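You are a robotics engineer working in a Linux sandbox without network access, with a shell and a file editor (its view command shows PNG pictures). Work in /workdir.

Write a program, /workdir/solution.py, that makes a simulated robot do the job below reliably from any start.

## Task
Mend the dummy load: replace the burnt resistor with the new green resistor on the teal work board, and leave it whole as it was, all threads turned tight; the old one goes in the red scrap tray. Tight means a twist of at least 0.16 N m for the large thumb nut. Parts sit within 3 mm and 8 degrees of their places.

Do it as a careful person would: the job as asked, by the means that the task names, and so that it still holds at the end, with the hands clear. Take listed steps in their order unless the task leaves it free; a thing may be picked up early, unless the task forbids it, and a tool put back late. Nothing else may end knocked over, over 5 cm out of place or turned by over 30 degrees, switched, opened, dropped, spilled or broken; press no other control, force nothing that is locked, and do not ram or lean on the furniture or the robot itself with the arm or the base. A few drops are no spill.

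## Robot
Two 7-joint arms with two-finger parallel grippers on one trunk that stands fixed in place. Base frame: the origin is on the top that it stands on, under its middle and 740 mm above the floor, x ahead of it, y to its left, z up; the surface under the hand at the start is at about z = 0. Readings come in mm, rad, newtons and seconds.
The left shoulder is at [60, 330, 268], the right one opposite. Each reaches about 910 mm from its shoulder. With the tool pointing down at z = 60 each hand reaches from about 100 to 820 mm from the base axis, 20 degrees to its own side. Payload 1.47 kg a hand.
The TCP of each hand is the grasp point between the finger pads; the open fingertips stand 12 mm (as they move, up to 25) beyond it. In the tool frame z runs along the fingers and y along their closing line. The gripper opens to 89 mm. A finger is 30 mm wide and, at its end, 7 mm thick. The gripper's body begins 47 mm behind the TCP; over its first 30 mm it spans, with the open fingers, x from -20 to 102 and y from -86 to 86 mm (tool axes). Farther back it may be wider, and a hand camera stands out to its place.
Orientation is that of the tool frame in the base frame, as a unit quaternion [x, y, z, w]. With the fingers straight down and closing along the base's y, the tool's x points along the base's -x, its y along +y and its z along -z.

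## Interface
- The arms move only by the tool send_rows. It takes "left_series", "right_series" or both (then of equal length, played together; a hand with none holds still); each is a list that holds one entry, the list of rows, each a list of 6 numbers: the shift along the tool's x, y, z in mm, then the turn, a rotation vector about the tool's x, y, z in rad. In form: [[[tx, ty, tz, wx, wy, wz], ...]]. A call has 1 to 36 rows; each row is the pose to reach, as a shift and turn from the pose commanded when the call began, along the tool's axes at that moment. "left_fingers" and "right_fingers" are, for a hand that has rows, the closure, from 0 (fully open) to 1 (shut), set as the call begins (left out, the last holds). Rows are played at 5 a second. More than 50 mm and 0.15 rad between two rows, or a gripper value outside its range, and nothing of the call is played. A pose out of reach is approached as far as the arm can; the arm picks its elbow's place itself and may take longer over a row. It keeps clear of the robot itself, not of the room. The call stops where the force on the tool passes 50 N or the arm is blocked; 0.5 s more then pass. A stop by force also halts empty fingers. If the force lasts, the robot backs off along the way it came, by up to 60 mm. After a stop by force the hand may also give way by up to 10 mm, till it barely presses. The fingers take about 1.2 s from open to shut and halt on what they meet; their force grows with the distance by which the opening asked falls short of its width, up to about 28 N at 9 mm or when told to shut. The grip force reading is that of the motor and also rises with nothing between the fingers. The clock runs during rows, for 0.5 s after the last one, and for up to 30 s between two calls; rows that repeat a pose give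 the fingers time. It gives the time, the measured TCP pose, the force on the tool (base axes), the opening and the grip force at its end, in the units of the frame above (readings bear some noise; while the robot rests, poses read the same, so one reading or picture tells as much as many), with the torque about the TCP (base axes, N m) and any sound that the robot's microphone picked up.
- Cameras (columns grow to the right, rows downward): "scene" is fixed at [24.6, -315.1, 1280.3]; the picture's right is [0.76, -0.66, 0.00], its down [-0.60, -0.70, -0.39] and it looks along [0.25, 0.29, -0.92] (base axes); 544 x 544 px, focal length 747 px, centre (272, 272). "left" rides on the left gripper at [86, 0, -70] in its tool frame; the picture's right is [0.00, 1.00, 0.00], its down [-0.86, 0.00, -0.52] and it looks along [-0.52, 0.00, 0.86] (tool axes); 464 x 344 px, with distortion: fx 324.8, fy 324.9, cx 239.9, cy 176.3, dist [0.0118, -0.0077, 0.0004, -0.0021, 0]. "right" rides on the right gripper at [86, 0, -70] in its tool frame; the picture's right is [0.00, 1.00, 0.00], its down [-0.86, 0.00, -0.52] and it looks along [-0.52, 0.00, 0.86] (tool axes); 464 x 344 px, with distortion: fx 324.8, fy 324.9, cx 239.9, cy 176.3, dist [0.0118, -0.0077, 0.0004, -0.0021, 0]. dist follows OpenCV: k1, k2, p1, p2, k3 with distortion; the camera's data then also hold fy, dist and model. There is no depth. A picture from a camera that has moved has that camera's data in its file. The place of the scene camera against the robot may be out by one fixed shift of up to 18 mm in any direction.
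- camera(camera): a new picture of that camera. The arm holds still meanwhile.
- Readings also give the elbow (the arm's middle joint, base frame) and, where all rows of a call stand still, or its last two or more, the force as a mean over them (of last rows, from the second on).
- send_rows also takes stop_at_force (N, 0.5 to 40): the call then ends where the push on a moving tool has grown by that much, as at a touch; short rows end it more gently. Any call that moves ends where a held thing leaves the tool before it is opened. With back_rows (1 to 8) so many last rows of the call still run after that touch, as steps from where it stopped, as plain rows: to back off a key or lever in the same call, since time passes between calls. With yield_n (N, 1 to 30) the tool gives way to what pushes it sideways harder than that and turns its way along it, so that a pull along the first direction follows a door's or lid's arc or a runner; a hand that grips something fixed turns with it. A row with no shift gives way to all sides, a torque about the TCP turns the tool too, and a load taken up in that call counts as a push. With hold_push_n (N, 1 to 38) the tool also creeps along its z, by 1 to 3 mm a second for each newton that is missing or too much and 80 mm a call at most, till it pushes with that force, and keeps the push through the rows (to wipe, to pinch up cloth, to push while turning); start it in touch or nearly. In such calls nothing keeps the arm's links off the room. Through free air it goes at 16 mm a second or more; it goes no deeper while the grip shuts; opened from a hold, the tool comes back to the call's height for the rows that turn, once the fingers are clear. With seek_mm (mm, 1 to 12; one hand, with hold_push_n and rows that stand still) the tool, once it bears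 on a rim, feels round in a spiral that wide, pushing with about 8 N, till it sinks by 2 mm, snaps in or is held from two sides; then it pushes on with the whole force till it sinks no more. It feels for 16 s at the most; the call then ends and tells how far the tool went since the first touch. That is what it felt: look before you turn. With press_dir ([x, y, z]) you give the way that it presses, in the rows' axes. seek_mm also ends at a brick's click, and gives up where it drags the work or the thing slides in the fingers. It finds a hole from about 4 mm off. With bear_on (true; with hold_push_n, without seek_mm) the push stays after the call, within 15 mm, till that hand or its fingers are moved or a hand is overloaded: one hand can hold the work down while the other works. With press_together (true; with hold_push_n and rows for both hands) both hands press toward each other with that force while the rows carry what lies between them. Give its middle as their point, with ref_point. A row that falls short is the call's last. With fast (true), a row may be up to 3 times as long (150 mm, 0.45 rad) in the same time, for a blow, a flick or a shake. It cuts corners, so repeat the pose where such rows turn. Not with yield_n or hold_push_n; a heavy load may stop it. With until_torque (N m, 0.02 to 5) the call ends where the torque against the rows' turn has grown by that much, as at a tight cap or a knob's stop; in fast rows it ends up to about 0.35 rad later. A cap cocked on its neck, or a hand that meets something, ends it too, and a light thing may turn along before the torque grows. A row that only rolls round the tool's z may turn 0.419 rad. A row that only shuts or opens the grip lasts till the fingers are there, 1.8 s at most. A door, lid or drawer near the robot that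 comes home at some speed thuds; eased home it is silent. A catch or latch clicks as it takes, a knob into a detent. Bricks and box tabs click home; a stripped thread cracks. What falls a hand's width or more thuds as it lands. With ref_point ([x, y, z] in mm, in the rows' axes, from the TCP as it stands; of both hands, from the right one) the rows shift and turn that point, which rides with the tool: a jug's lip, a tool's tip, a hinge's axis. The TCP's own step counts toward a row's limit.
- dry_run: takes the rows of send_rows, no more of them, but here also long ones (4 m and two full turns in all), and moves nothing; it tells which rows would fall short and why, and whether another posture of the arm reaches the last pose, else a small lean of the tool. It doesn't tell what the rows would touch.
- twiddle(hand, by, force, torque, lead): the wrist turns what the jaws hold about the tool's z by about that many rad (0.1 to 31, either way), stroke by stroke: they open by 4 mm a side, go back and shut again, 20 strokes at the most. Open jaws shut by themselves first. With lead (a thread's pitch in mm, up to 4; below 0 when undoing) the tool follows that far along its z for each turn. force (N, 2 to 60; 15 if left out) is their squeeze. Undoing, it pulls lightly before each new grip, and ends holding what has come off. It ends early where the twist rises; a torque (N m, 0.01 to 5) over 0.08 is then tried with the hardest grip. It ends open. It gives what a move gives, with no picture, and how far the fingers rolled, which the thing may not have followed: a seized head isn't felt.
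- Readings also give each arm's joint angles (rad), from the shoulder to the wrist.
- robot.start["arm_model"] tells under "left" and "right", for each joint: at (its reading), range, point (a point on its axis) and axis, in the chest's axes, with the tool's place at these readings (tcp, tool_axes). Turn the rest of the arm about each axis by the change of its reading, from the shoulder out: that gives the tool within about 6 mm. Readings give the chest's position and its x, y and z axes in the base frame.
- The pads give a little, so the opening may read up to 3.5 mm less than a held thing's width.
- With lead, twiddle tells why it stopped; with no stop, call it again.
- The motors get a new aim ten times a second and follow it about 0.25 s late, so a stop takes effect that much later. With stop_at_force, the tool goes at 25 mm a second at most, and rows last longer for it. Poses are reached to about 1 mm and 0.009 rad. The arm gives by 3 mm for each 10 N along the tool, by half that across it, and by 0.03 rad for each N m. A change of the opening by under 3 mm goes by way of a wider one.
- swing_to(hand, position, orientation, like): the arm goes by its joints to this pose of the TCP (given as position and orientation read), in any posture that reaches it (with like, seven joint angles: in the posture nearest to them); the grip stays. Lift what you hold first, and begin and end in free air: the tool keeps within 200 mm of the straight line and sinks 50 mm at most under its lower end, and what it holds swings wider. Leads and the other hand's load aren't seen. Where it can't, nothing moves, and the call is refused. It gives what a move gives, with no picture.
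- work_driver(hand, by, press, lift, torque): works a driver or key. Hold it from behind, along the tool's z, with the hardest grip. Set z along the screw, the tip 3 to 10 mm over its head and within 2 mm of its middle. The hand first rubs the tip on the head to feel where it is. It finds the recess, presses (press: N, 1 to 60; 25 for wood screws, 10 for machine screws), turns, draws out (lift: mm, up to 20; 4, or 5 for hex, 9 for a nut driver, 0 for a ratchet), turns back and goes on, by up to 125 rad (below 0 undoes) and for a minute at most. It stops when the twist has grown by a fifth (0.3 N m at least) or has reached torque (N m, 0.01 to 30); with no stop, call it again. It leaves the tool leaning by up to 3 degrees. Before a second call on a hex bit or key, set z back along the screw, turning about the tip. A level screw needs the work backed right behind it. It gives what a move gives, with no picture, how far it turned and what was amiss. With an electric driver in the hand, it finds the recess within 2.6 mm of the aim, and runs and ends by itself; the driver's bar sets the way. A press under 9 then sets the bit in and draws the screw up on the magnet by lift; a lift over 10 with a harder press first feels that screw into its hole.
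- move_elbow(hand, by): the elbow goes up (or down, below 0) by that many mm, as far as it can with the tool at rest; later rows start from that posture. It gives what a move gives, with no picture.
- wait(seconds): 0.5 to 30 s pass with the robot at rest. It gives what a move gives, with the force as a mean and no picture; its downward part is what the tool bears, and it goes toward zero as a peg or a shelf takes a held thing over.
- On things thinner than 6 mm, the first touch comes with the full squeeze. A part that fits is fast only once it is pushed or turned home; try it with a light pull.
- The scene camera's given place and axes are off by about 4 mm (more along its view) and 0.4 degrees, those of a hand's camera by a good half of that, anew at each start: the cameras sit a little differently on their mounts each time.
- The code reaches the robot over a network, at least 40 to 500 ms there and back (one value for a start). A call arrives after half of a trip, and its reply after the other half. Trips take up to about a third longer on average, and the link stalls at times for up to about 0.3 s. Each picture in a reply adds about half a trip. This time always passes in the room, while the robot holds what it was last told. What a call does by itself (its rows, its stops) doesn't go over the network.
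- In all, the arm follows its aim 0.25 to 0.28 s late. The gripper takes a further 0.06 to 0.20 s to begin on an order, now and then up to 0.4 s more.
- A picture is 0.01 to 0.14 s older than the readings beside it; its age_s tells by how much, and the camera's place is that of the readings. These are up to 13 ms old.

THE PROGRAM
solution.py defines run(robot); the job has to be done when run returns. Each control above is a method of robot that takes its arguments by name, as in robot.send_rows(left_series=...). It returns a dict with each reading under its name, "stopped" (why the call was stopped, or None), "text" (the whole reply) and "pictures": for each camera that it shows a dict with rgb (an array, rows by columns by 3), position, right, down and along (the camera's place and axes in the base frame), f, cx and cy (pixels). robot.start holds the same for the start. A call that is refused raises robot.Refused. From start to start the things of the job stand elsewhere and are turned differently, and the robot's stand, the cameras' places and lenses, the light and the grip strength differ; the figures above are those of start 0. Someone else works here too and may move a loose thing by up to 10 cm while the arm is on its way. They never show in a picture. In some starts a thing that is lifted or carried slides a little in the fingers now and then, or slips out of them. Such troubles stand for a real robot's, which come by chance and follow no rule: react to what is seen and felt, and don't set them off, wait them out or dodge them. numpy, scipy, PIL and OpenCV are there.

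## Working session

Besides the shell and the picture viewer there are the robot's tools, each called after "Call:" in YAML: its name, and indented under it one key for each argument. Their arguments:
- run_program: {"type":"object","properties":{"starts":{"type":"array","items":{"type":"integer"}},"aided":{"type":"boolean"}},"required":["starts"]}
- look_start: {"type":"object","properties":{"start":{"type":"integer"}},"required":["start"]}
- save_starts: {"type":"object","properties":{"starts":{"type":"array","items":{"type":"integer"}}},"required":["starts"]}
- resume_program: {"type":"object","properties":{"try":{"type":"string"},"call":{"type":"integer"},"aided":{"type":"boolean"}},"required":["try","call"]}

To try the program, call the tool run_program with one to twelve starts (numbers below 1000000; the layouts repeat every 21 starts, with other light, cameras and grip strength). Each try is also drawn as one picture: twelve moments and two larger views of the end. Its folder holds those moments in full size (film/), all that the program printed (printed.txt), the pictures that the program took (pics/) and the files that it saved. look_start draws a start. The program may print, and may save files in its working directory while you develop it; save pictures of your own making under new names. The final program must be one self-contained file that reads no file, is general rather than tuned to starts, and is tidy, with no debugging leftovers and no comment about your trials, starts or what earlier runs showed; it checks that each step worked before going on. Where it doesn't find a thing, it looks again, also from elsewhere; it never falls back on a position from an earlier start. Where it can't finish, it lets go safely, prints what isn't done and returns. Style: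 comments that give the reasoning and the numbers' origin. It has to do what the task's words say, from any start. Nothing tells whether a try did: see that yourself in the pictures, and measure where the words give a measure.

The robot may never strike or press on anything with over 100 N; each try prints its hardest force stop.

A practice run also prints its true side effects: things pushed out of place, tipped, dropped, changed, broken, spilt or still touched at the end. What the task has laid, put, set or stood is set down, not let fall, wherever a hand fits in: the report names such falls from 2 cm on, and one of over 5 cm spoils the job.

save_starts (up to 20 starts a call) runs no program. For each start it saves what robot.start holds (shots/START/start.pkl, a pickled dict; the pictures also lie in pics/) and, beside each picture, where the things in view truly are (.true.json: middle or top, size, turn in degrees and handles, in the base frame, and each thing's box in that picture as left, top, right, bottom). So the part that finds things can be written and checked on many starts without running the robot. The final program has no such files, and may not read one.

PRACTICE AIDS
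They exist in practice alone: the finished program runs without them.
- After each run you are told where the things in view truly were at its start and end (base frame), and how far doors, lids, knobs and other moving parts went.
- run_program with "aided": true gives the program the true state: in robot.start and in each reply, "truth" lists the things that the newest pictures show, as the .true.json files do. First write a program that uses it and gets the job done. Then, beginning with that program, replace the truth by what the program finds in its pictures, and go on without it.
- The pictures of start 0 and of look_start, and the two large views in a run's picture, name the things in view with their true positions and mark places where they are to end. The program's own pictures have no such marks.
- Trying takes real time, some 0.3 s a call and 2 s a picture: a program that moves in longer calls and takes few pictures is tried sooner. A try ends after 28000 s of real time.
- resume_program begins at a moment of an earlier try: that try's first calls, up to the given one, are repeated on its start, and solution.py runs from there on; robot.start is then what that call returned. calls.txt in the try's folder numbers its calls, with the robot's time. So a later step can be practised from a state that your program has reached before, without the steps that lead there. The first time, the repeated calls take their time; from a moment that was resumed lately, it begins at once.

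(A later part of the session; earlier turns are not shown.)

Call:
run_program:
  starts: [0,1,2,3,4,5,6,7,8,9,10,11]
  aided: true

```text
start 0: the program ran to its end; ended at 564 s after 330 calls; force stops 0; side effects: none; picture: runs/008_start0/film.png
truly, at the start (base frame, mm): green resistor middle [233.0, -31.0, 41.0], turned -142.0 degrees; vented cover middle [364.0, 86.0, 68.0], turned -90.0 degrees; large thumb nut middle [364.0, 129.0, 110.0], turned -90.0 degrees; large thumb nut middle [364.0, 43.0, 110.0], turned -90.0 degrees; red scrap tray top [439.0, -119.0, 13.0], turned 90.0 degrees; red scrap tray middle [439.0, -119.0, 22.0], turned -90.0 degrees; dummy load base middle [364.0, 78.0, 64.0], turned -90.0 degrees; teal work board middle [374.0, 86.0, 12.0], turned -90.0 degrees; green t-shirt middle [328.0, -368.0, 42.0], its own corners (two of the hem, then the upper outer ends) [[292.0, -247.0, 2.0], [195.0, -401.0, 11.0], [265.0, -426.0, 11.0], [342.0, -315.0, 1.0]], the middle of its top edge [277.0, -473.0, 8.0], 12% lying open; dummy load leaflet middle [661.0, 74.0, 133.0], turned -87.0 degrees
truly, at the end (base frame, mm): vented cover middle [365.0, 86.0, 68.0], turned -90.0 degrees; large thumb nut middle [364.0, 129.0, 110.0], turned 145.0 degrees; large thumb nut middle [364.0, 43.0, 110.0], turned 148.0 degrees; burnt resistor middle [439.0, -121.0, 45.0], turned -90.0 degrees; red scrap tray top [439.0, -119.0, 13.0], turned 90.0 degrees; dummy load base middle [364.0, 78.0, 64.0], turned -90.0 degrees; teal work board middle [374.0, 86.0, 12.0], turned -90.0 degrees; red scrap tray middle [439.0, -119.0, 22.0], turned -90.0 degrees; dummy load leaflet middle [661.0, 74.0, 133.0], turned -87.0 degrees
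@@ t253 burnt at [  0. -24.  -3.]
@@ t354 nut retry [364.8  42.  143.9] [ 0.07 -0.5  18.8 ]
@@ t445 screwed turns 6.02 110.0 [365.0, 43.0, 110.0] 148.0 0 0.367 the twist at the wrist rose to the torque asked for
@@ t559 screwed turns 6.04 110.0 [364.0, 129.0, 110.0] 145.0 0 0.768 the twist at the wrist rose to the torque asked for
@@ wall 970 sim 564

start 1: the program ran to its end; ended at 361 s after 209 calls; force stops 0; side effects: load cover is still touched; picture: runs/008_start1/film.png
truly, at the start (base frame, mm): green resistor middle [223.0, -65.0, 41.0], turned -83.0 degrees; vented cover middle [364.0, 36.0, 68.0], turned -90.0 degrees; large thumb nut middle [364.0, 79.0, 110.0], turned -90.0 degrees; large thumb nut middle [364.0, -7.0, 110.0], turned -90.0 degrees; red scrap tray top [397.0, -171.0, 13.0], turned -20.0 degrees; red scrap tray middle [397.0, -171.0, 22.0], turned 160.0 degrees; green t-shirt middle [329.0, -418.0, 42.0], its own corners (two of the hem, then the upper outer ends) [[293.0, -297.0, 2.0], [195.0, -451.0, 11.0], [265.0, -476.0, 11.0], [343.0, -364.0, 1.0]], the middle of its top edge [277.0, -523.0, 8.0], 12% lying open; dummy load base middle [364.0, 28.0, 64.0], turned -90.0 degrees; teal work board middle [374.0, 36.0, 12.0], turned -90.0 degrees; dummy load leaflet middle [664.0, 28.0, 133.0], turned -91.0 degrees
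truly, at the end (base frame, mm): vented cover middle [363.0, 1.0, 154.0], turned -90.0 degrees; large thumb nut middle [360.0, 200.0, 16.0], turned 156.0 degrees; burnt resistor middle [397.0, -170.0, 45.0], turned -90.0 degrees; red scrap tray top [397.0, -171.0, 13.0], turned -20.0 degrees; dummy load base middle [364.0, 28.0, 64.0], turned -90.0 degrees; teal work board middle [374.0, 36.0, 12.0], turned -90.0 degrees; red scrap tray middle [397.0, -171.0, 22.0], turned 160.0 degrees; dummy load leaflet middle [664.0, 28.0, 133.0], turned -91.0 degrees
@@ t278 burnt at [  0. -24.  -3.]
@@ t351 held cover [55.86 -0.09 37.46] 0 45.8
@@ t354 held cover [55.7  -0.43 37.4 ] 0 45.8
@@ t356 held cover [54.9   0.28 37.4 ] 0 45.8
@@ t358 carry stopped vented cover stopped in row 2 (left hand): the force on the tool changed by as much as was asked; the commanded pose now lies on the row's line, as far along as the tool got
@@ t361 [([363.0, 1.0, 154.0], 0)]
@@ FAIL RuntimeError('lost')
@@ wall 698 sim 361

start 2: the program ran to its end; ended at 603 s after 321 calls; force stops 2, the hardest at 77 N; side effects: none; picture: runs/008_start2/film.png
truly, at the start (base frame, mm): green resistor middle [271.0, 153.0, 41.0], turned -107.0 degrees; vented cover middle [364.0, 136.0, 68.0], turned -90.0 degrees; large thumb nut middle [364.0, 179.0, 110.0], turned -90.0 degrees; large thumb nut middle [364.0, 93.0, 110.0], turned -90.0 degrees; red scrap tray top [397.0, -49.0, 13.0], turned 99.0 degrees; orange t-shirt middle [278.0, 598.0, 51.0], its own corners (two of the hem, then the upper outer ends) [[279.0, 684.0, 1.0], [250.0, 646.0, 2.0], [187.0, 520.0, 1.0], [208.0, 664.0, 1.0]], the middle of its top edge [241.0, 544.0, 77.0], 11% lying open; red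 scrap tray middle [397.0, -49.0, 22.0], turned -81.0 degrees; dummy load leaflet middle [652.0, 113.0, 133.0], turned -90.0 degrees; folded blue t-shirt middle [583.0, 587.0, 29.0], turned -89.0 degrees; dummy load base middle [364.0, 128.0, 64.0], turned -90.0 degrees; folded blue t-shirt middle [588.0, 593.0, 10.0], turned -91.0 degrees; teal work board middle [374.0, 136.0, 12.0], turned -90.0 degrees
truly, at the end (base frame, mm): vented cover middle [365.0, 118.0, 68.0], turned -83.0 degrees; large thumb nut middle [348.0, 150.0, 110.0], turned -175.0 degrees; large thumb nut middle [370.0, 75.0, 110.0], turned 155.0 degrees; burnt resistor middle [397.0, -49.0, 45.0], turned -90.0 degrees; red scrap tray top [397.0, -49.0, 13.0], turned 100.0 degrees; dummy load base middle [366.0, 110.0, 64.0], turned -83.0 degrees; teal work board middle [374.0, 136.0, 12.0], turned -90.0 degrees; red scrap tray middle [397.0, -49.0, 22.0], turned -80.0 degrees; dummy load leaflet middle [652.0, 113.0, 133.0], turned -90.0 degrees
@@ t284 burnt at [  0. -24.  -3.]
@@ t341 res retry [364.  111.4 109.8] [-0.35  0.35 34.7 ]
@@ t399 held nut [ 2.2  -0.36 20.  ] 0 23.8
@@ t403 held nut [ 3.12  0.57 19.92] 0 23.8
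@@ t505 screwed turns 6.01 124.0 [364.0, 93.0, 124.0] 134.0 0 0.367 the twist at the wrist rose to the torque asked for
@@ t515 MOVED large thumb nut [359. 301.  16.] [364.  93. 124.] 0
@@ t536 nut retry [363.7 178.7 128.2] [-0.05  0.52  4.5 ]
@@ t543 nut retry [363.6 179.  128.4] [-0.19  0.28  4.5 ]
@@ t549 nut retry [363.6 178.5 128.1] [-0.09  0.3   4.1 ]
@@ t556 nut retry [364.4 178.4 128.4] [ 0.35 -0.2   4.4 ]
@@ t562 nut retry [364.5 179.  128.1] [-0.08 -0.52  4.8 ]
@@ t569 nut retry [363.9 178.6 128. ] [0.18 0.06 4.  ]
@@ t596 screwed turns 0.22 110.0 [348.0, 150.0, 110.0] -175.0 0 6.004 None
@@ wall 1017 sim 603

start 3: the program ran to its end; ended at 358 s after 228 calls; force stops 0; side effects: none; picture: runs/008_start3/film.png
truly, at the start (base frame, mm): green resistor middle [404.0, 270.0, 41.0], turned -74.0 degrees; vented cover middle [364.0, 136.0, 68.0], turned -90.0 degrees; large thumb nut middle [364.0, 179.0, 110.0], turned -90.0 degrees; large thumb nut middle [364.0, 93.0, 110.0], turned -90.0 degrees; red scrap tray top [401.0, -61.0, 13.0], turned -33.0 degrees; red scrap tray middle [401.0, -61.0, 22.0], turned 147.0 degrees; dummy load leaflet middle [654.0, 118.0, 133.0], turned -92.0 degrees; dummy load base middle [364.0, 128.0, 64.0], turned -90.0 degrees; teal work board middle [374.0, 136.0, 12.0], turned -90.0 degrees; orange t-shirt middle [278.0, 598.0, 51.0], its own corners (two of the hem, then the upper outer ends) [[279.0, 684.0, 1.0], [250.0, 646.0, 2.0], [187.0, 520.0, 1.0], [208.0, 664.0, 1.0]], the middle of its top edge [241.0, 544.0, 77.0], 11% lying open; folded blue t-shirt middle [583.0, 587.0, 29.0], turned -89.0 degrees; green t-shirt middle [328.0, -318.0, 42.0], its own corners (two of the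 hem, then the upper outer ends) [[292.0, -197.0, 2.0], [195.0, -351.0, 11.0], [265.0, -376.0, 11.0], [342.0, -265.0, 1.0]], the middle of its top edge [277.0, -423.0, 8.0], 12% lying open; folded blue t-shirt middle [588.0, 593.0, 10.0], turned -91.0 degrees
truly, at the end (base frame, mm): vented cover middle [363.0, 137.0, 68.0], turned -90.0 degrees; large thumb nut middle [339.0, 321.0, 16.0], turned 67.0 degrees; large thumb nut middle [359.0, 302.0, 16.0], turned 157.0 degrees; burnt resistor middle [401.0, -62.0, 45.0], turned -90.0 degrees; red scrap tray top [401.0, -61.0, 13.0], turned -33.0 degrees; dummy load base middle [364.0, 128.0, 64.0], turned -90.0 degrees; teal work board middle [374.0, 136.0, 12.0], turned -90.0 degrees; orange t-shirt middle [278.0, 598.0, 51.0], its own corners (two of the hem, then the upper outer ends) [[279.0, 684.0, 1.0], [250.0, 646.0, 2.0], [187.0, 520.0, 1.0], [208.0, 664.0, 1.0]], the middle of its top edge [241.0, 544.0, 77.0], 11% lying open; dummy load leaflet middle [654.0, 118.0, 133.0], turned -92.0 degrees; folded blue t-shirt middle [583.0, 587.0, 29.0], turned -89.0 degrees; red scrap tray middle [401.0, -61.0, 22.0], turned 147.0 degrees; folded blue t-shirt middle [588.0, 593.0, 10.0], turned -91.0 degrees
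@@ t263 burnt at [  0. -24.  -3.]
@@ t356 carry stopped large thumb nut stopped in row 3 (left hand): the held thing left the tool; the commanded pose is now the measured one
@@ t358 [([339.0, 321.0, 16.0], 0), ([359.0, 302.0, 16.0], 0)]
@@ FAIL RuntimeError('lost')
@@ wall 689 sim 358

start 4: the program ran to its end; ended at 343 s after 205 calls; force stops 0; side effects: none; picture: runs/008_start4/film.png
truly, at the start (base frame, mm): green resistor middle [263.0, 20.0, 41.0], turned 32.0 degrees; vented cover middle [364.0, 36.0, 68.0], turned -90.0 degrees; large thumb nut middle [364.0, 79.0, 110.0], turned -90.0 degrees; large thumb nut middle [364.0, -7.0, 110.0], turned -90.0 degrees; red scrap tray top [219.0, -124.0, 13.0], turned -1.0 degrees; dummy load base middle [364.0, 28.0, 64.0], turned -90.0 degrees; red scrap tray middle [219.0, -124.0, 22.0], turned 179.0 degrees; teal work board middle [374.0, 36.0, 12.0], turned -90.0 degrees; dummy load leaflet middle [655.0, 46.0, 133.0], turned -89.0 degrees; green t-shirt middle [329.0, -418.0, 42.0], its own corners (two of the hem, then the upper outer ends) [[293.0, -297.0, 2.0], [195.0, -451.0, 11.0], [265.0, -476.0, 11.0], [343.0, -364.0, 1.0]], the middle of its top edge [277.0, -523.0, 8.0], 12% lying open; orange t-shirt middle [278.0, 498.0, 51.0], its own corners (two of the hem, then the upper outer ends) [[279.0, 584.0, 1.0], [250.0, 546.0, 2.0], [187.0, 420.0, 1.0], [207.0, 564.0, 1.0]], the middle of its top edge [241.0, 444.0, 77.0], 11% lying open; folded blue t-shirt middle [582.0, 487.0, 29.0], turned -89.0 degrees
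truly, at the end (base frame, mm): green resistor middle [364.0, 60.0, 65.0], turned -90.0 degrees; green resistor middle [364.0, -26.0, 65.0], turned -90.0 degrees; vented cover middle [394.0, -169.0, 44.0], turned -90.0 degrees; burnt resistor middle [219.0, -124.0, 45.0], turned -90.0 degrees; red scrap tray top [219.0, -124.0, 13.0], turned -1.0 degrees; red scrap tray middle [219.0, -124.0, 22.0], turned 179.0 degrees; dummy load base middle [364.0, 28.0, 64.0], turned -90.0 degrees; teal work board middle [374.0, 36.0, 12.0], turned -90.0 degrees; green t-shirt middle [329.0, -418.0, 42.0], its own corners (two of the hem, then the upper outer ends) [[293.0, -297.0, 2.0], [195.0, -451.0, 11.0], [265.0, -476.0, 11.0], [343.0, -364.0, 1.0]], the middle of its top edge [277.0, -523.0, 8.0], 12% lying open; dummy load leaflet middle [655.0, 46.0, 133.0], turned -89.0 degrees
@@ t269 burnt at [  0. -24.  -3.]
@@ t341 carry stopped vented cover stopped in row 6 (left hand): the held thing left the tool; the commanded pose is now the measured one
@@ t343 [([394.0, -169.0, 44.0], 0)]
@@ FAIL RuntimeError('lost')
@@ wall 674 sim 343

start 5: the program ran to its end; ended at 585 s after 333 calls; force stops 0; side effects: none; picture: runs/008_start5/film.png
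truly, at the start (base frame, mm): green resistor middle [236.0, -196.0, 41.0], turned 123.0 degrees; vented cover middle [364.0, 36.0, 68.0], turned -90.0 degrees; large thumb nut middle [364.0, 79.0, 110.0], turned -90.0 degrees; large thumb nut middle [364.0, -7.0, 110.0], turned -90.0 degrees; red scrap tray top [241.0, 8.0, 13.0], turned -161.0 degrees; dummy load base middle [364.0, 28.0, 64.0], turned -90.0 degrees; teal work board middle [374.0, 36.0, 12.0], turned -90.0 degrees; red scrap tray middle [241.0, 8.0, 22.0], turned 19.0 degrees; dummy load leaflet middle [654.0, 77.0, 133.0], turned -88.0 degrees; orange t-shirt middle [278.0, 498.0, 51.0], its own corners (two of the hem, then the upper outer ends) [[279.0, 584.0, 1.0], [250.0, 546.0, 2.0], [187.0, 420.0, 1.0], [207.0, 564.0, 1.0]], the middle of its top edge [241.0, 444.0, 77.0], 11% lying open; green t-shirt middle [329.0, -418.0, 42.0], its own corners (two of the hem, then the upper outer ends) [[293.0, -297.0, 2.0], [195.0, -451.0, 11.0], [265.0, -476.0, 11.0], [343.0, -364.0, 1.0]], the middle of its top edge [277.0, -523.0, 8.0], 12% lying open
truly, at the end (base frame, mm): vented cover middle [364.0, 36.0, 68.0], turned -90.0 degrees; large thumb nut middle [364.0, 79.0, 110.0], turned 148.0 degrees; large thumb nut middle [364.0, -7.0, 110.0], turned 147.0 degrees; burnt resistor middle [240.0, 7.0, 45.0], turned -90.0 degrees; red scrap tray top [241.0, 8.0, 13.0], turned -161.0 degrees; dummy load base middle [364.0, 28.0, 64.0], turned -90.0 degrees; teal work board middle [374.0, 36.0, 12.0], turned -90.0 degrees; red scrap tray middle [241.0, 8.0, 22.0], turned 19.0 degrees; dummy load leaflet middle [654.0, 77.0, 133.0], turned -88.0 degrees
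@@ t262 burnt at [  0. -24.  -3.]
@@ t340 cover retry [364.   36.8 120.4] [ 0.3  0.2 35.9]
@@ t459 screwed turns 6.01 110.0 [364.0, -7.0, 110.0] 147.0 0 0.349 the twist at the wrist rose to the torque asked for
@@ t486 nut retry [364.4  77.5 139.6] [ 1.03  0.51 19.3 ]
@@ t581 screwed turns 6.03 110.0 [364.0, 79.0, 110.0] 148.0 0 0.367 the twist at the wrist rose to the torque asked for
@@ wall 953 sim 585

start 6: the program ran to its end; ended at 576 s after 326 calls; force stops 0; side effects: none; picture: runs/008_start6/film.png
truly, at the start (base frame, mm): green resistor middle [328.0, -224.0, 41.0], turned -135.0 degrees; vented cover middle [364.0, 36.0, 68.0], turned -90.0 degrees; large thumb nut middle [364.0, 79.0, 110.0], turned -90.0 degrees; large thumb nut middle [364.0, -7.0, 110.0], turned -90.0 degrees; red scrap tray top [439.0, -169.0, 13.0], turned 90.0 degrees; dummy load base middle [364.0, 28.0, 64.0], turned -90.0 degrees; teal work board middle [374.0, 36.0, 12.0], turned -90.0 degrees; dummy load leaflet middle [663.0, 51.0, 133.0], turned -90.0 degrees; red scrap tray middle [439.0, -169.0, 22.0], turned -90.0 degrees; green t-shirt middle [328.0, -418.0, 42.0], its own corners (two of the hem, then the upper outer ends) [[292.0, -297.0, 2.0], [195.0, -451.0, 11.0], [265.0, -476.0, 11.0], [342.0, -365.0, 1.0]], the middle of its top edge [277.0, -523.0, 8.0], 12% lying open
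truly, at the end (base frame, mm): vented cover middle [365.0, 36.0, 68.0], turned -90.0 degrees; large thumb nut middle [364.0, 79.0, 110.0], turned 146.0 degrees; large thumb nut middle [364.0, -7.0, 110.0], turned 147.0 degrees; burnt resistor middle [439.0, -169.0, 45.0], turned -90.0 degrees; red scrap tray top [439.0, -169.0, 13.0], turned 90.0 degrees; dummy load base middle [364.0, 28.0, 64.0], turned -90.0 degrees; teal work board middle [374.0, 36.0, 12.0], turned -90.0 degrees; red scrap tray middle [439.0, -169.0, 22.0], turned -90.0 degrees; dummy load leaflet middle [663.0, 51.0, 133.0], turned -90.0 degrees
@@ t261 burnt at [  0. -24.  -3.]
@@ t455 screwed turns 6.03 110.0 [364.0, -7.0, 110.0] 147.0 0 0.367 the twist at the wrist rose to the torque asked for
@@ t572 screwed turns 6.04 110.0 [364.0, 79.0, 110.0] 146.0 0 0.367 the twist at the wrist rose to the torque asked for
@@ wall 933 sim 576

start 7: the program ran to its end; ended at 676 s after 352 calls; force stops 0; side effects: none; picture: runs/008_start7/film.png
truly, at the start (base frame, mm): green resistor middle [447.0, -40.0, 41.0], turned -38.0 degrees; vented cover middle [364.0, -14.0, 68.0], turned -90.0 degrees; large thumb nut middle [364.0, 29.0, 110.0], turned -90.0 degrees; large thumb nut middle [364.0, -57.0, 110.0], turned -90.0 degrees; red scrap tray top [217.0, -215.0, 13.0], turned -120.0 degrees; red scrap tray middle [217.0, -215.0, 22.0], turned 60.0 degrees; dummy load base middle [364.0, -22.0, 64.0], turned -90.0 degrees; dummy load leaflet middle [662.0, -4.0, 133.0], turned -91.0 degrees; teal work board middle [374.0, -14.0, 12.0], turned -90.0 degrees; green t-shirt middle [329.0, -468.0, 42.0], its own corners (two of the hem, then the upper outer ends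) [[293.0, -347.0, 2.0], [195.0, -501.0, 11.0], [265.0, -526.0, 11.0], [343.0, -414.0, 1.0]], the middle of its top edge [277.0, -573.0, 8.0], 12% lying open
truly, at the end (base frame, mm): vented cover middle [364.0, -14.0, 68.0], turned -90.0 degrees; large thumb nut middle [364.0, 29.0, 110.0], turned 146.0 degrees; large thumb nut middle [308.0, 134.0, 16.0], turned 158.0 degrees; burnt resistor middle [217.0, -215.0, 45.0], turned -90.0 degrees; red scrap tray top [217.0, -215.0, 13.0], turned -120.0 degrees; dummy load base middle [364.0, -22.0, 64.0], turned -90.0 degrees; teal work board middle [374.0, -14.0, 12.0], turned -90.0 degrees; dummy load leaflet middle [662.0, -4.0, 133.0], turned -91.0 degrees; red scrap tray middle [217.0, -215.0, 22.0], turned 60.0 degrees
@@ t273 burnt at [  0. -24.  -3.]
@@ t374 held nut [-16.1 -51.2 159.3] 0 0.3
@@ t378 held nut [199.79  -5.82 140.41] 0 0.3
@@ t546 screwed turns 10.47 16.0 [308.0, 134.0, 16.0] 158.0 0 6.004 None
@@ t575 nut retry [364.8  28.3 145.3] [ 0.41 -0.48 21.2 ]
@@ t671 screwed turns 6.02 110.0 [364.0, 29.0, 110.0] 146.0 0 0.367 the twist at the wrist rose to the torque asked for
@@ wall 957 sim 676

start 8: the program ran to its end; ended at 622 s after 326 calls; force stops 0; side effects: none; picture: runs/008_start8/film.png
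truly, at the start (base frame, mm): green resistor middle [275.0, 130.0, 41.0], turned 28.0 degrees; vented cover middle [364.0, 36.0, 68.0], turned -90.0 degrees; large thumb nut middle [364.0, 79.0, 110.0], turned -90.0 degrees; large thumb nut middle [364.0, -7.0, 110.0], turned -90.0 degrees; red scrap tray top [221.0, -134.0, 13.0], turned 38.0 degrees; dummy load leaflet middle [651.0, 7.0, 133.0], turned -90.0 degrees; dummy load base middle [364.0, 28.0, 64.0], turned -90.0 degrees; teal work board middle [374.0, 36.0, 12.0], turned -90.0 degrees; red scrap tray middle [221.0, -134.0, 22.0], turned -142.0 degrees; green t-shirt middle [329.0, -418.0, 42.0], its own corners (two of the hem, then the upper outer ends) [[293.0, -297.0, 2.0], [195.0, -451.0, 11.0], [265.0, -476.0, 11.0], [343.0, -364.0, 1.0]], the middle of its top edge [277.0, -523.0, 8.0], 12% lying open; orange t-shirt middle [278.0, 498.0, 51.0], its own corners (two of the hem, then the upper outer ends) [[279.0, 584.0, 1.0], [250.0, 546.0, 2.0], [187.0, 420.0, 1.0], [207.0, 564.0, 1.0]], the middle of its top edge [241.0, 444.0, 77.0], 11% lying open; folded blue t-shirt middle [582.0, 487.0, 29.0], turned -89.0 degrees; folded blue t-shirt middle [588.0, 494.0, 10.0], turned -91.0 degrees
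truly, at the end (base frame, mm): vented cover middle [364.0, 35.0, 68.0], turned -90.0 degrees; large thumb nut middle [364.0, 79.0, 110.0], turned 143.0 degrees; large thumb nut middle [364.0, -7.0, 110.0], turned 147.0 degrees; burnt resistor middle [221.0, -135.0, 45.0], turned -90.0 degrees; red scrap tray top [221.0, -134.0, 13.0], turned 38.0 degrees; dummy load base middle [364.0, 28.0, 64.0], turned -90.0 degrees; teal work board middle [374.0, 36.0, 12.0], turned -90.0 degrees; red scrap tray middle [221.0, -134.0, 22.0], turned -142.0 degrees; dummy load leaflet middle [651.0, 7.0, 133.0], turned -90.0 degrees
@@ t280 burnt at [  0. -24.  -3.]
@@ t489 screwed turns 6.04 110.0 [364.0, -7.0, 110.0] 146.0 0 0.768 the twist at the wrist rose to the torque asked for
@@ t514 held nut [ 1.91  0.2  18.5 ] 0 23.7
@@ t617 screwed turns 6.03 110.0 [364.0, 79.0, 110.0] 143.0 0 0.768 the twist at the wrist rose to the torque asked for
@@ wall 983 sim 622

start 9: the program ran to its end; ended at 497 s after 279 calls; force stops 1, the hardest at 50 N; side effects: none; picture: runs/008_start9/film.png
truly, at the start (base frame, mm): green resistor middle [433.0, 95.0, 41.0], turned -176.0 degrees; vented cover middle [364.0, 36.0, 68.0], turned -90.0 degrees; large thumb nut middle [364.0, 79.0, 110.0], turned -90.0 degrees; large thumb nut middle [364.0, -7.0, 110.0], turned -90.0 degrees; red scrap tray top [229.0, -161.0, 13.0], turned 101.0 degrees; red scrap tray middle [229.0, -161.0, 22.0], turned -79.0 degrees; dummy load base middle [364.0, 28.0, 64.0], turned -90.0 degrees; teal work board middle [374.0, 36.0, 12.0], turned -90.0 degrees; green t-shirt middle [329.0, -418.0, 42.0], its own corners (two of the hem, then the upper outer ends) [[293.0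, -297.0, 2.0], [195.0, -451.0, 11.0], [265.0, -476.0, 11.0], [343.0, -364.0, 1.0]], the middle of its top edge [277.0, -523.0, 8.0], 12% lying open; dummy load leaflet middle [666.0, 57.0, 133.0], turned -89.0 degrees
truly, at the end (base frame, mm): green resistor middle [364.0, 98.0, 65.0], turned -90.0 degrees; green resistor middle [364.0, 60.0, 65.0], turned -90.0 degrees; green resistor middle [364.0, 12.0, 65.0], turned 173.0 degrees; green resistor middle [364.0, -26.0, 65.0], turned -90.0 degrees; vented cover middle [283.0, -5.0, 44.0], turned -93.0 degrees; large thumb nut middle [361.0, 269.0, 16.0], turned -30.0 degrees; large thumb nut middle [364.0, -7.0, 110.0], turned 171.0 degrees; burnt resistor middle [229.0, -161.0, 45.0], turned -90.0 degrees; orange t-shirt middle [278.0, 498.0, 51.0], its own corners (two of the hem, then the upper outer ends) [[279.0, 584.0, 1.0], [250.0, 546.0, 2.0], [187.0, 420.0, 1.0], [207.0, 564.0, 1.0]], the middle of its top edge [241.0, 444.0, 77.0], 11% lying open; dummy load base middle [364.0, 28.0, 64.0], turned -90.0 degrees; teal work board middle [374.0, 36.0, 12.0], turned -90.0 degrees; folded blue t-shirt middle [582.0, 487.0, 29.0], turned -89.0 degrees; folded blue t-shirt middle [588.0, 494.0, 10.0], turned -91.0 degrees; dummy load leaflet middle [666.0, 57.0, 133.0], turned -89.0 degrees
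@@ t274 burnt at [  0. -24.  -3.]
@@ t326 res retry [364.8  12.1 122.3] [ 0.25 -0.05 35.1 ]
@@ t349 held cover [ 36.95 -36.67  61.06] 3 2.7
@@ t351 held cover [ 39.38 -36.63 176.92] 0 2.7
@@ t352 held cover [ 41.89  82.41 177.02] 0 2.7
@@ t478 screwed turns 5.96 110.0 [364.0, -7.0, 110.0] 171.0 0 0.192 the twist at the wrist rose to the torque asked for
@@ t494 carry stopped large thumb nut stopped in row 6 (left hand): the held thing left the tool; the commanded pose is now the measured one
@@ t496 [([361.0, 269.0, 16.0], 0), ([364.0, -7.0, 110.0], 0)]
@@ FAIL RuntimeError('lost')
@@ wall 829 sim 496

start 10: the program ran to its end; ended at 587 s after 322 calls; force stops 0; side effects: none; picture: runs/008_start10/film.png
truly, at the start (base frame, mm): green resistor middle [224.0, 97.0, 41.0], turned 153.0 degrees; vented cover middle [314.0, 36.0, 68.0], turned -90.0 degrees; large thumb nut middle [314.0, 79.0, 110.0], turned -90.0 degrees; large thumb nut middle [314.0, -7.0, 110.0], turned -90.0 degrees; red scrap tray top [223.0, -205.0, 13.0], turned 166.0 degrees; red scrap tray middle [223.0, -205.0, 22.0], turned -14.0 degrees; dummy load base middle [314.0, 28.0, 64.0], turned -90.0 degrees; dummy load leaflet middle [608.0, 31.0, 133.0], turned -92.0 degrees; teal work board middle [324.0, 36.0, 12.0], turned -90.0 degrees; green t-shirt middle [279.0, -418.0, 42.0], its own corners (two of the hem, then the upper outer ends) [[243.0, -297.0, 2.0], [145.0, -451.0, 11.0], [215.0, -476.0, 11.0], [293.0, -364.0, 1.0]], the middle of its top edge [227.0, -523.0, 8.0], 12% lying open; folded blue t-shirt middle [532.0, 487.0, 29.0], turned -89.0 degrees; orange t-shirt middle [228.0, 498.0, 51.0], its own corners (two of the hem, then the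 upper outer ends) [[229.0, 584.0, 1.0], [200.0, 546.0, 2.0], [137.0, 420.0, 1.0], [157.0, 564.0, 1.0]], the middle of its top edge [191.0, 444.0, 77.0], 11% lying open; folded blue t-shirt middle [538.0, 494.0, 10.0], turned -91.0 degrees
truly, at the end (base frame, mm): green resistor middle [314.0, 98.0, 65.0], turned -90.0 degrees; green resistor middle [314.0, 60.0, 65.0], turned -90.0 degrees; green resistor middle [314.0, 12.0, 65.0], turned 153.0 degrees; green resistor middle [314.0, -26.0, 65.0], turned -90.0 degrees; vented cover middle [449.0, -135.0, 44.0], turned -95.0 degrees; large thumb nut middle [314.0, 79.0, 110.0], turned 171.0 degrees; large thumb nut middle [314.0, -7.0, 110.0], turned 170.0 degrees; burnt resistor middle [223.0, -206.0, 45.0], turned -90.0 degrees; red scrap tray top [223.0, -205.0, 13.0], turned 166.0 degrees; dummy load base middle [314.0, 28.0, 64.0], turned -90.0 degrees; teal work board middle [324.0, 36.0, 12.0], turned -90.0 degrees; dummy load leaflet middle [608.0, 31.0, 133.0], turned -92.0 degrees; red scrap tray middle [223.0, -205.0, 22.0], turned -14.0 degrees
@@ t267 burnt at [  0. -24.  -3.]
@@ t337 held cover [-31.9  -84.7   36.44] 0 0.0
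@@ t339 held cover [-32.2  -84.6  176.34] 0 0.0
@@ t341 held cover [ 170.65 -134.55  175.73] 0 0.0
@@ t381 nut retry [314.4  -7.3 143.1] [ 0.19 -0.11 18.8 ]
@@ t473 screwed turns 5.97 110.0 [314.0, -7.0, 110.0] 170.0 0 0.192 the twist at the wrist rose to the torque asked for
@@ t583 screwed turns 5.97 110.0 [314.0, 79.0, 110.0] 171.0 0 0.192 the twist at the wrist rose to the torque asked for
@@ wall 952 sim 587

start 11: the program ran to its end; ended at 623 s after 326 calls; force stops 0; side effects: none; picture: runs/008_start11/film.png
truly, at the start (base frame, mm): green resistor middle [351.0, 163.0, 41.0], turned 104.0 degrees; vented cover middle [314.0, 36.0, 68.0], turned -90.0 degrees; large thumb nut middle [314.0, 79.0, 110.0], turned -90.0 degrees; large thumb nut middle [314.0, -7.0, 110.0], turned -90.0 degrees; red scrap tray top [326.0, -180.0, 13.0], turned -157.0 degrees; red scrap tray middle [326.0, -180.0, 22.0], turned 23.0 degrees; dummy load base middle [314.0, 28.0, 64.0], turned -90.0 degrees; teal work board middle [324.0, 36.0, 12.0], turned -90.0 degrees; dummy load leaflet middle [612.0, 74.0, 133.0], turned -90.0 degrees; green t-shirt middle [279.0, -418.0, 42.0], its own corners (two of the hem, then the upper outer ends) [[243.0, -297.0, 2.0], [145.0, -451.0, 11.0], [215.0, -476.0, 11.0], [293.0, -364.0, 1.0]], the middle of its top edge [227.0, -523.0, 8.0], 12% lying open
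truly, at the end (base frame, mm): vented cover middle [315.0, 35.0, 68.0], turned -90.0 degrees; large thumb nut middle [314.0, 79.0, 110.0], turned 146.0 degrees; large thumb nut middle [314.0, -7.0, 110.0], turned 150.0 degrees; burnt resistor middle [327.0, -180.0, 45.0], turned -90.0 degrees; red scrap tray top [326.0, -180.0, 13.0], turned -157.0 degrees; dummy load base middle [314.0, 28.0, 64.0], turned -90.0 degrees; teal work board middle [324.0, 36.0, 12.0], turned -90.0 degrees; red scrap tray middle [326.0, -180.0, 22.0], turned 23.0 degrees; dummy load leaflet middle [612.0, 74.0, 133.0], turned -90.0 degrees
@@ t281 burnt at [  0. -24.  -3.]
@@ t493 screwed turns 6.02 110.0 [314.0, -7.0, 110.0] 149.0 0 0.297 the twist at the wrist rose to the torque asked for
@@ t618 screwed turns 6.02 110.0 [314.0, 79.0, 110.0] 146.0 0 0.367 the twist at the wrist rose to the torque asked for
@@ wall 991 sim 622
```

```bash
cd /workdir; cat > tmp/lg.py <<'E'
import sys,re
f=sys.argv[1]; t0=float(sys.argv[2]); t1=float(sys.argv[3]); t=0
for l in open(f'runs/{f}/log.txt'):
    m=re.match(r'\d+ t([\d.]+) ',l)
    if m: t=float(m.group(1))
    if t0<=t<=t1:
        l=re.sub(r'^\d+ ','',l.strip()); l=re.sub(r' q \[[^\]]*\]','',l); l=re.sub(r' err \[[^\]]*\] \[[^\]]*\]','',l); l=re.sub(r' T \[[^\]]*\]','',l)
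        l=l.replace('send_rows ','').replace("'left_fingers'","f").replace("'stop_at_force'","saf").replace('the force on the tool changed by as much as was asked','FORCE').replace("; the commanded pose now lies on the row's line, as far along as the tool got",'').replace(' []','').replace('{} ','')
        print(re.sub(r'\s+',' ',l)[:230])
E
echo S1; python tmp/lg.py 008_start1 340 358; echo S3; python tmp/lg.py 008_start3 348 358; echo S4; python tmp/lg.py 008_start4 330 343; echo S7; python tmp/lg.py 008_start7 364 376; echo S9;  python tmp/lg.py 008_start9 338 351;  python tmp/lg.py 008_start9 486 497; echo S10;  python tmp/lg.py 008_start10 326 339
```

```text
S1
t340.7 p [363.9 36. 215.5] yaw 180 F [0.1, -0.2, -0.5] w 43.7 0.0 HELD [-118.6 -6.2 171.8] tilt 0 at [245.0, 43.0, 44.0]
t344.1 {f: 0.1} p [243.5 44.1 214.8] yaw 90 F [0.1, 0.6, 0.7] w 80.5 0.1 HELD [ 1.1 -1. 170.8] tilt 0 at [245.0, 43.0, 44.0]
t345.4 p [244.2 44.5 168.5] yaw 90 F [-1.1, 0.2, -0.6] w 80.5 0.1 HELD [ 1.5 -0.4 124.5] tilt 0 at [245.0, 43.0, 44.0]
PIC 40 pre cover
t347.1 p [244.8 43. 105.4] yaw 90 F [-0.1, 1.0, -0.3] w 80.5 0.0 HELD [ 55. -12.9 61.4] tilt 0 at [258.0, -12.0, 44.0]
t349.0 {saf: 8} p [244.5 43.2 80.2] yaw 90 F [0.6, 0.0, -0.3] w 80.5 0.1 HELD [ 55.2 -13.4 36.2] tilt 0 at [258.0, -12.0, 44.0]
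t351.3 {f: 1.0} p [245.7 42.7 81.7] yaw 90 F [0.3, -1.5, 0.4] w 45.8 27.9 HELD [54.9 -0.1 37.5] tilt 0 at [246.0, -12.0, 44.0]
PIC 41 held cover
held cover [55.86 -0.09 37.46] 0 45.8
@@ held cover [55.86 -0.09 37.46] 0 45.8
t353.6 p [245.6 41.7 221.4] yaw 90 F [0.3, -1.1, -2.6] w 45.8 28.0 HELD [55.7 -0.4 37.4] tilt 0 at [246.0, -14.0, 184.0]
PIC 42 held cover
held cover [55.7 -0.43 37.4 ] 0 45.8
@@ held cover [55.7 -0.43 37.4 ] 0 45.8
t355.5 p [362.2 37.9 220.4] yaw 90 F [0.2, -0.3, -1.9] w 45.8 27.5 HELD [54.9 0.3 37.4] tilt 0 at [362.0, -17.0, 183.0]
PIC 43 held cover
held cover [54.9 0.28 37.4 ] 0 45.8
@@ held cover [54.9 0.28 37.4 ] 0 45.8
S3
t349.6 {f: 0.53} p [357.3 301.7 213.5] yaw 270 F [1.0, 0.1, 0.0] w 41.4 0.1 HELD [ 0.8 1.7 197.5] tilt 0 at [359.0, 302.0, 16.0]
t351.2 p [357.2 301.7 98.1] yaw 270 F [0.1, -0.2, 0.6] w 41.4 0.1 HELD [ 0.4 1.9 82.1] tilt 0 at [359.0, 302.0, 16.0]
PIC 45 pre nut
t352.6 p [358.8 302.8 48.9] yaw 270 F [0.4, 0.4, -0.6] w 41.4 0.0 HELD [-0.8 0.2 32.9] tilt 0 at [359.0, 302.0, 16.0]
t353.7 {saf: 6} p [359.5 302.8 47. ] yaw 270 F [-0.7, -0.6, 1.7] w 41.4 0.4 HELD [-0.8 -0.5 31. ] tilt 0 at [359.0, 302.0, 16.0] ["stopped in row 1 (left hand): FORCE"]
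t355.3 {f: 1.0} p [359.7 302.9 47.4] yaw 270 F [0.4, 0.5, 0.8] w 0.0 20.1 HELD [-0.8 -0.7 31.4] tilt 0 at [359.0, 302.0, 16.0]
t356.2 p [361.7 303.6 77.6] yaw 270 F [2.6, 0.0, 2.7] w 0.0 14.8 HELD [-1.3 -3.1 61.6] tilt 0 at [359.0, 302.0, 16.0] ['stopped in row 3 (left hand): the held thing left the tool; the commanded pose is now the measured one']
@@ carry stopped large thumb nut stopped in row 3 (left hand): the held thing left the tool; the commanded pose is now the measured one
PIC 46 lost nut
PIC 47 lostscene
@@ [([339.0, 321.0, 16.0], 0), ([359.0, 302.0, 16.0], 0)]
Traceback (most recent call last):
File "solution.py", line 95, in run
try: job(b)
~~~^^^
File "solution.py", line 255, in job
for (c,yw),s in zip(laid,nuts): screw(b,c,yw,s)
~~~~~^^^^^^^^^^
File "solution.py", line 177, in screw
carry(b,n,'nut',[c[0],c[1],175]); held(b,n,'nut')
~~~~~^^^^^^^^^^^^^^^^^^^^^^^^^^^
File "solution.py", line 138, in carry
raise RuntimeError('lost')
RuntimeError: lost
S4
t331.5 {f: 0.1} p [ 394.8 -167.5 215.7] yaw 90 F [0.3, -0.7, 0.4] w 80.4 0.1 HELD [ -0.7 0.6 171.7] tilt 0 at [394.0, -167.0, 44.0]
t332.7 p [ 395.4 -166.9 170.5] yaw 90 F [0.4, 0.5, 0.1] w 80.4 0.0 HELD [ -0.1 1.2 126.5] tilt 0 at [394.0, -167.0, 44.0]
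PIC 40 pre cover
t334.4 p [ 396. -167.6 105. ] yaw 90 F [-1.3, -0.2, 0.2] w 80.4 0.0 HELD [-0.6 1.8 61. ] tilt 0 at [394.0, -167.0, 44.0]
t336.2 {saf: 8} p [ 394.3 -167.5 79.9] yaw 90 F [0.5, 0.1, 0.3] w 80.4 0.1 HELD [-0.6 0.2 35.9] tilt 0 at [394.0, -167.0, 44.0]
t338.4 {f: 1.0} p [ 394. -167.3 79.9] yaw 90 F [0.3, -0.7, 0.1] w 46.0 27.0 HELD [-0.4 -0.1 35.9] tilt 0 at [394.0, -167.0, 44.0]
PIC 41 held cover
held cover [-0.35 -0.05 35.9 ] 0 46.0
t340.6 p [ 394.5 -167.5 220.3] yaw 90 F [-0.1, 0.4, -0.4] w 0.3 23.0 HELD [ 0.5 0.5 176.3] tilt 0 at [394.0, -169.0, 44.0] ['stopped in row 6 (left hand): the held thing left the tool; the commanded pose is now the measured one']
@@ carry stopped vented cover stopped in row 6 (left hand): the held thing left the tool; the commanded pose is now the measured one
PIC 42 lost cover
PIC 43 lostscene
@@ [([394.0, -169.0, 44.0], 0)]
Traceback (most recent call last):
File "solution.py", line 95, in run
try: job(b)
~~~^^^
File "solution.py", line 248, in job
carry(b,n,'cover',[c[0],c[1],220]); held(b,n,'cover'); carry(b,n,'cover',[x,y,220]); o=held(b,n,'cover'); q=load-frame(Y)@o
~~~~~^^^^^^^^^^^^^^^^^^^^^^^^^^^^^
File "solution.py", line 138, in carry
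raise RuntimeError('lost')
RuntimeError: lost
S7
t366.3 {f: 0.53} p [359.4 150.3 215.5] yaw 270 F [0.0, -0.3, 0.2] w 41.7 0.0 HELD [ 0.7 -0.4 199.5] tilt 0 at [359.0, 151.0, 16.0]
t368.0 p [358.3 150.4 101.5] yaw 270 F [0.4, 0.2, -1.0] w 41.7 0.0 HELD [ 0.4 0.7 85.5] tilt 0 at [359.0, 151.0, 16.0]
PIC 45 pre nut
t369.7 p [358.3 151.3 49.4] yaw 270 F [0.3, -0.2, -0.2] w 41.7 0.0 HELD [-17.4 -50.3 33.4] tilt 0 at [308.0, 134.0, 16.0]
t371.2 {saf: 6} p [358.2 152.1 35.2] yaw 270 F [-0.7, -0.3, -0.7] w 41.7 0.1 HELD [-18.2 -50.2 19.1] tilt 0 at [308.0, 134.0, 16.0]
t372.7 {f: 1.0} p [358.2 152.1 35.3] yaw 270 F [-0.1, 0.1, -0.3] w 0.3 20.7 HELD [-18.2 -50.2 19.2] tilt 0 at [308.0, 134.0, 16.0]
t374.5 p [359.2 150.1 175.3] yaw 270 F [0.6, 0.1, -0.4] w 0.3 21.4 HELD [-16.1 -51.2 159.3] tilt 0 at [308.0, 134.0, 16.0]
PIC 46 held nut
held nut [-16.1 -51.2 159.3] 0 0.3
@@ held nut [-16.1 -51.2 159.3] 0 0.3
S9
t338.8 p [364. 36.4 218. ] yaw 180 F [-0.5, -1.3, -0.3] w 43.0 0.1 HELD [-120.7 4. 173.5] tilt 0 at [244.0, 33.0, 44.0]
t342.1 {f: 0.1} p [242.8 34.6 218.1] yaw 90 F [0.2, -0.5, 0.0] w 80.8 0.0 HELD [ 1.4 -1. 174.1] tilt 0 at [244.0, 33.0, 44.0]
t343.3 p [243.3 34.4 174. ] yaw 90 F [-0.3, 0.6, 0.0] w 80.8 0.0 HELD [ 1. -0.7 130. ] tilt 0 at [244.0, 33.0, 44.0]
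PIC 41 pre cover
t345.1 p [244.6 32.2 107.6] yaw 90 F [0.1, 0.3, -0.3] w 80.8 0.2 HELD [ 38. -38.4 63.7] tilt 0 at [283.0, -6.0, 44.0]
t346.8 {saf: 8} p [245.1 32.2 93.8] yaw 90 F [-0.1, 0.7, 2.8] w 80.8 0.6 HELD [ 38.1 -37.6 50.1] tilt 0 at [283.0, -6.0, 44.0] ["stopped in row 2 (left hand): FORCE"]
t348.7 {f: 1.0} p [246.7 31.2 104.9] yaw 90 F [0.0, 0.5, -0.6] w 2.7 0.1 HELD [ 35.9 -26.7 57.8] tilt 12 at [275.0, -5.0, 48.0] ['stopped in row 1 (left hand): the force on the tool passed its limit at 50 N (the readings are from 
PIC 42 held cover
held cover [ 36.95 -36.67 61.06] 3 2.7
@@ held cover [ 36.95 -36.67 61.06] 3 2.7
t350.6 p [242.1 34.6 219.7] yaw 90 F [0.0, -0.6, 0.1] w 2.7 0.0 HELD [ 39.4 -36.6 176.9] tilt 0 at [283.0, -6.0, 44.0]
PIC 43 held cover
held cover [ 39.38 -36.63 176.92] 0 2.7
@@ held cover [ 39.38 -36.63 176.92] 0 2.7
t487.2 p [359.7 271. 100.1] yaw 90 F [-0.4, 0.4, -1.2] w 41.6 0.1 HELD [-1. 0.9 84.1] tilt 0 at [359.0, 272.0, 16.0]
PIC 51 pre nut
t488.9 p [358.3 273.1 50. ] yaw 90 F [-0.3, 0.5, -0.5] w 41.6 0.0 HELD [ 1.1 -0.6 34. ] tilt 0 at [359.0, 272.0, 16.0]
t490.4 {saf: 6} p [357.7 272.7 36.3] yaw 90 F [-0.5, 0.5, -0.1] w 41.6 0.0 HELD [ 0.7 -1.2 20.3] tilt 0 at [359.0, 272.0, 16.0]
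t491.8 {f: 1.0} p [357.9 272.6 36.5] yaw 90 F [0.0, -0.7, 1.2] w 23.8 28.0 HELD [ 0.6 -0. 20.5] tilt 0 at [358.0, 272.0, 16.0]
t493.8 p [358.5 271.6 175.7] yaw 90 F [0.0, -0.6, 0.3] w 0.0 15.2 HELD [ 2.8 -2.3 159.7] tilt 0 at [361.0, 269.0, 16.0] ['stopped in row 6 (left hand): the held thing left the tool; the commanded pose is now the measured one']
@@ carry stopped large thumb nut stopped in row 6 (left hand): the held thing left the tool; the commanded pose is now the measured one
PIC 52 lost nut
PIC 53 lostscene
@@ [([361.0, 269.0, 16.0], 0), ([364.0, -7.0, 110.0], 0)]
Traceback (most recent call last):
File "solution.py", line 95, in run
try: job(b)
~~~^^^
File "solution.py", line 255, in job
for (c,yw),s in zip(laid,nuts): screw(b,c,yw,s)
~~~~~^^^^^^^^^^
File "solution.py", line 177, in screw
carry(b,n,'nut',[c[0],c[1],175]); held(b,n,'nut')
~~~~~^^^^^^^^^^^^^^^^^^^^^^^^^^^
File "solution.py", line 138, in carry
raise RuntimeError('lost')
RuntimeError: lost
S10
t326.9 p [313.9 36.1 214.2] yaw 180 F [0.6, 0.3, -0.2] w 44.4 0.1 HELD [ 50.2 202.7 170.7] tilt 0 at [364.0, -167.0, 44.0]
t330.3 {f: 0.1} p [ 364.3 -165.9 214.7] yaw 90 F [0.1, 0.6, 0.0] w 80.6 0.0 HELD [ 1.1 0.8 170.7] tilt 0 at [364.0, -167.0, 44.0]
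t331.6 p [ 364.6 -165.9 168. ] yaw 90 F [0.7, 0.1, -0.5] w 80.6 0.1 HELD [ 1.1 1. 124. ] tilt 0 at [364.0, -167.0, 44.0]
PIC 40 pre cover
t333.2 p [ 363.8 -166.2 104.9] yaw 90 F [-0.2, 0.0, 0.9] w 80.6 0.0 HELD [-25.2 -67. 61.1] tilt 0 at [431.0, -141.0, 44.0]
t335.1 {saf: 8} p [ 363.7 -166.8 79.8] yaw 90 F [0.6, -0.5, -0.1] w 80.6 0.0 HELD [-31.8 -85.2 36. ] tilt 0 at [449.0, -135.0, 44.0]
t336.9 {f: 1.0} p [ 364.2 -166.9 80.2] yaw 90 F [-0.5, 0.3, 0.0] w 0.0 22.5 HELD [-31.9 -84.7 36.4] tilt 0 at [449.0, -135.0, 44.0]
PIC 41 held cover
held cover [-31.9 -84.7 36.44] 0 0.0
@@ held cover [-31.9 -84.7 36.44] 0 0.0
t338.9 p [ 363.9 -167.2 220.1] yaw 90 F [0.7, 0.0, 0.2] w 0.0 22.6 HELD [-32.2 -84.6 176.3] tilt 0 at [449.0, -135.0, 44.0]
PIC 42 held cover
held cover [-32.2 -84.6 176.34] 0 0.0
@@ held cover [-32.2 -84.6 176.34] 0 0.0
```

```bash
cd /workdir; echo S2; python tmp/lg.py 008_start2 388 420; grep -h "spot" runs/008_start{1,9,10}/log.txt
```

```text
S2
t390.4 {f: 0.53} p [358.8 301. 215.7] yaw 270 F [-0.1, 0.3, -0.1] w 41.5 0.1 HELD [ -1. -0.3 185.7] tilt 0 at [359.0, 300.0, 30.0]
t392.1 p [359.5 301.4 100. ] yaw 270 F [-1.0, 0.0, 0.1] w 41.5 0.0 HELD [-1.4 -0.7 70. ] tilt 0 at [359.0, 300.0, 30.0]
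PIC 46 pre nut
t394.1 p [359.5 300. 50.4] yaw 270 F [0.7, -0.7, -0.2] w 41.5 0.0 HELD [-0. -0.6 20.4] tilt 0 at [359.0, 300.0, 30.0]
t395.6 {saf: 6} p [359.7 299.5 35.5] yaw 270 F [-0.3, -0.4, -0.3] w 41.5 0.1 HELD [ 2.5 -0.8 19.5] tilt 0 at [359.0, 302.0, 16.0]
t397.4 {f: 1.0} p [359.6 299.6 36. ] yaw 270 F [-0.7, -0.9, 0.8] w 23.8 27.4 HELD [ 2.4 -0.6 20. ] tilt 0 at [359.0, 302.0, 16.0]
t399.4 p [359.3 299.8 176. ] yaw 270 F [0.3, -0.4, -1.0] w 23.8 28.2 HELD [ 2.2 -0.4 20. ] tilt 0 at [359.0, 302.0, 156.0]
PIC 47 held nut
held nut [ 2.2 -0.36 20. ] 0 23.8
@@ held nut [ 2.2 -0.36 20. ] 0 23.8
t402.0 p [363.6 92.4 174.5] yaw 285 F [0.0, -0.6, -0.7] w 23.8 28.0 HELD [ 2.5 0.1 19.5] tilt 0 at [363.0, 95.0, 155.0]
t403.3 p [364.3 92.7 155.9] yaw 285 F [0.1, -0.3, -0.9] w 23.8 27.6 HELD [ 3.1 0.6 19.9] tilt 0 at [364.0, 96.0, 136.0]
PIC 48 held nut
held nut [ 3.12 0.57 19.92] 0 23.8
@@ held nut [ 3.12 0.57 19.92] 0 23.8
t404.9 p [365.1 90. 151.9] yaw 285 F [-0.4, -0.3, -1.2] w 23.8 28.0 HELD [ 3. -0.3 19.9] tilt 0 at [364.0, 93.0, 132.0]
t407.8 {saf: 3} p [364.7 90.2 135.9] yaw 285 F [0.1, -0.4, 1.0] w 23.8 28.1 HELD [ 2.7 0.1 19.9] tilt 0 at [364.0, 93.0, 116.0] ["stopped in row 11 (left hand): FORCE"]
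PIC 49 on nut
t409.1 p [364.7 90.2 135.9] yaw 285 F [-0.1, 0.8, -0.6] w 23.8 28.5 HELD [ 2.7 0.1 19.9] tilt 0 at [364.0, 93.0, 116.0]
t413.1 {'until_torque': 0.1} p [366.3 92.9 134.9] yaw 16 F [2.6, 6.3, 1.6] w 23.8 27.8 HELD [ 2.6 -0.3 19.9] tilt 0 at [364.0, 92.0, 115.0]
t414.9 {f: 0.6} p [366.4 92.9 134.9] yaw 16 F [-0.2, 0.4, 0.9] w 36.3 0.1 HELD [ 2.7 -0.3 19.9] tilt 0 at [364.0, 92.0, 115.0]
t415.9 p [364.6 92.2 134.9] yaw 16 F [-0.4, -0.7, -0.7] w 36.3 0.1 HELD [ 0.8 -0.1 19.9] tilt 0 at [364.0, 92.0, 115.0]
t419.2 p [364.8 92.4 135.2] yaw 285 F [-0.9, 0.0, -0.4] w 36.3 0.1 HELD [-0.2 -0.9 20.2] tilt 0 at [364.0, 92.0, 115.0]
spot (np.float64(245.25658350974743), np.float64(359.0), np.float64(201.0), np.float64(4.71238898038469), np.float64(26.99999999999997))
spot (np.float64(224.4559204511104), np.float64(359.0), np.float64(271.0), np.float64(1.5707963267948966), np.float64(33.83633269066078))
spot (np.float64(23.92008869190488), np.float64(244.0), np.float64(44.0), np.float64(1.5707963267948966), np.float64(5.999999999999986))
spot (np.float64(245.25658350974743), np.float64(359.0), np.float64(201.0), np.float64(4.71238898038469), np.float64(26.99999999999997))
spot (np.float64(224.4559204511104), np.float64(359.0), np.float64(271.0), np.float64(1.5707963267948966), np.float64(31.836332690660782))
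spot (np.float64(33.995000347173864), np.float64(244.0), np.float64(34.0), np.float64(1.5707963267948966), np.float64(6.999999999999986))
spot (np.float64(245.25658350974743), np.float64(309.0), np.float64(201.0), np.float64(4.71238898038469), np.float64(26.99999999999997))
spot (np.float64(224.45592045111025), np.float64(379.0), np.float64(241.0), np.float64(3.141592653589793), np.float64(24.999999999999986))
spot (np.float64(17.57116051054595), np.float64(364.0), np.float64(-166.0), np.float64(1.5707963267948966), np.float64(7.999999999999986))
```

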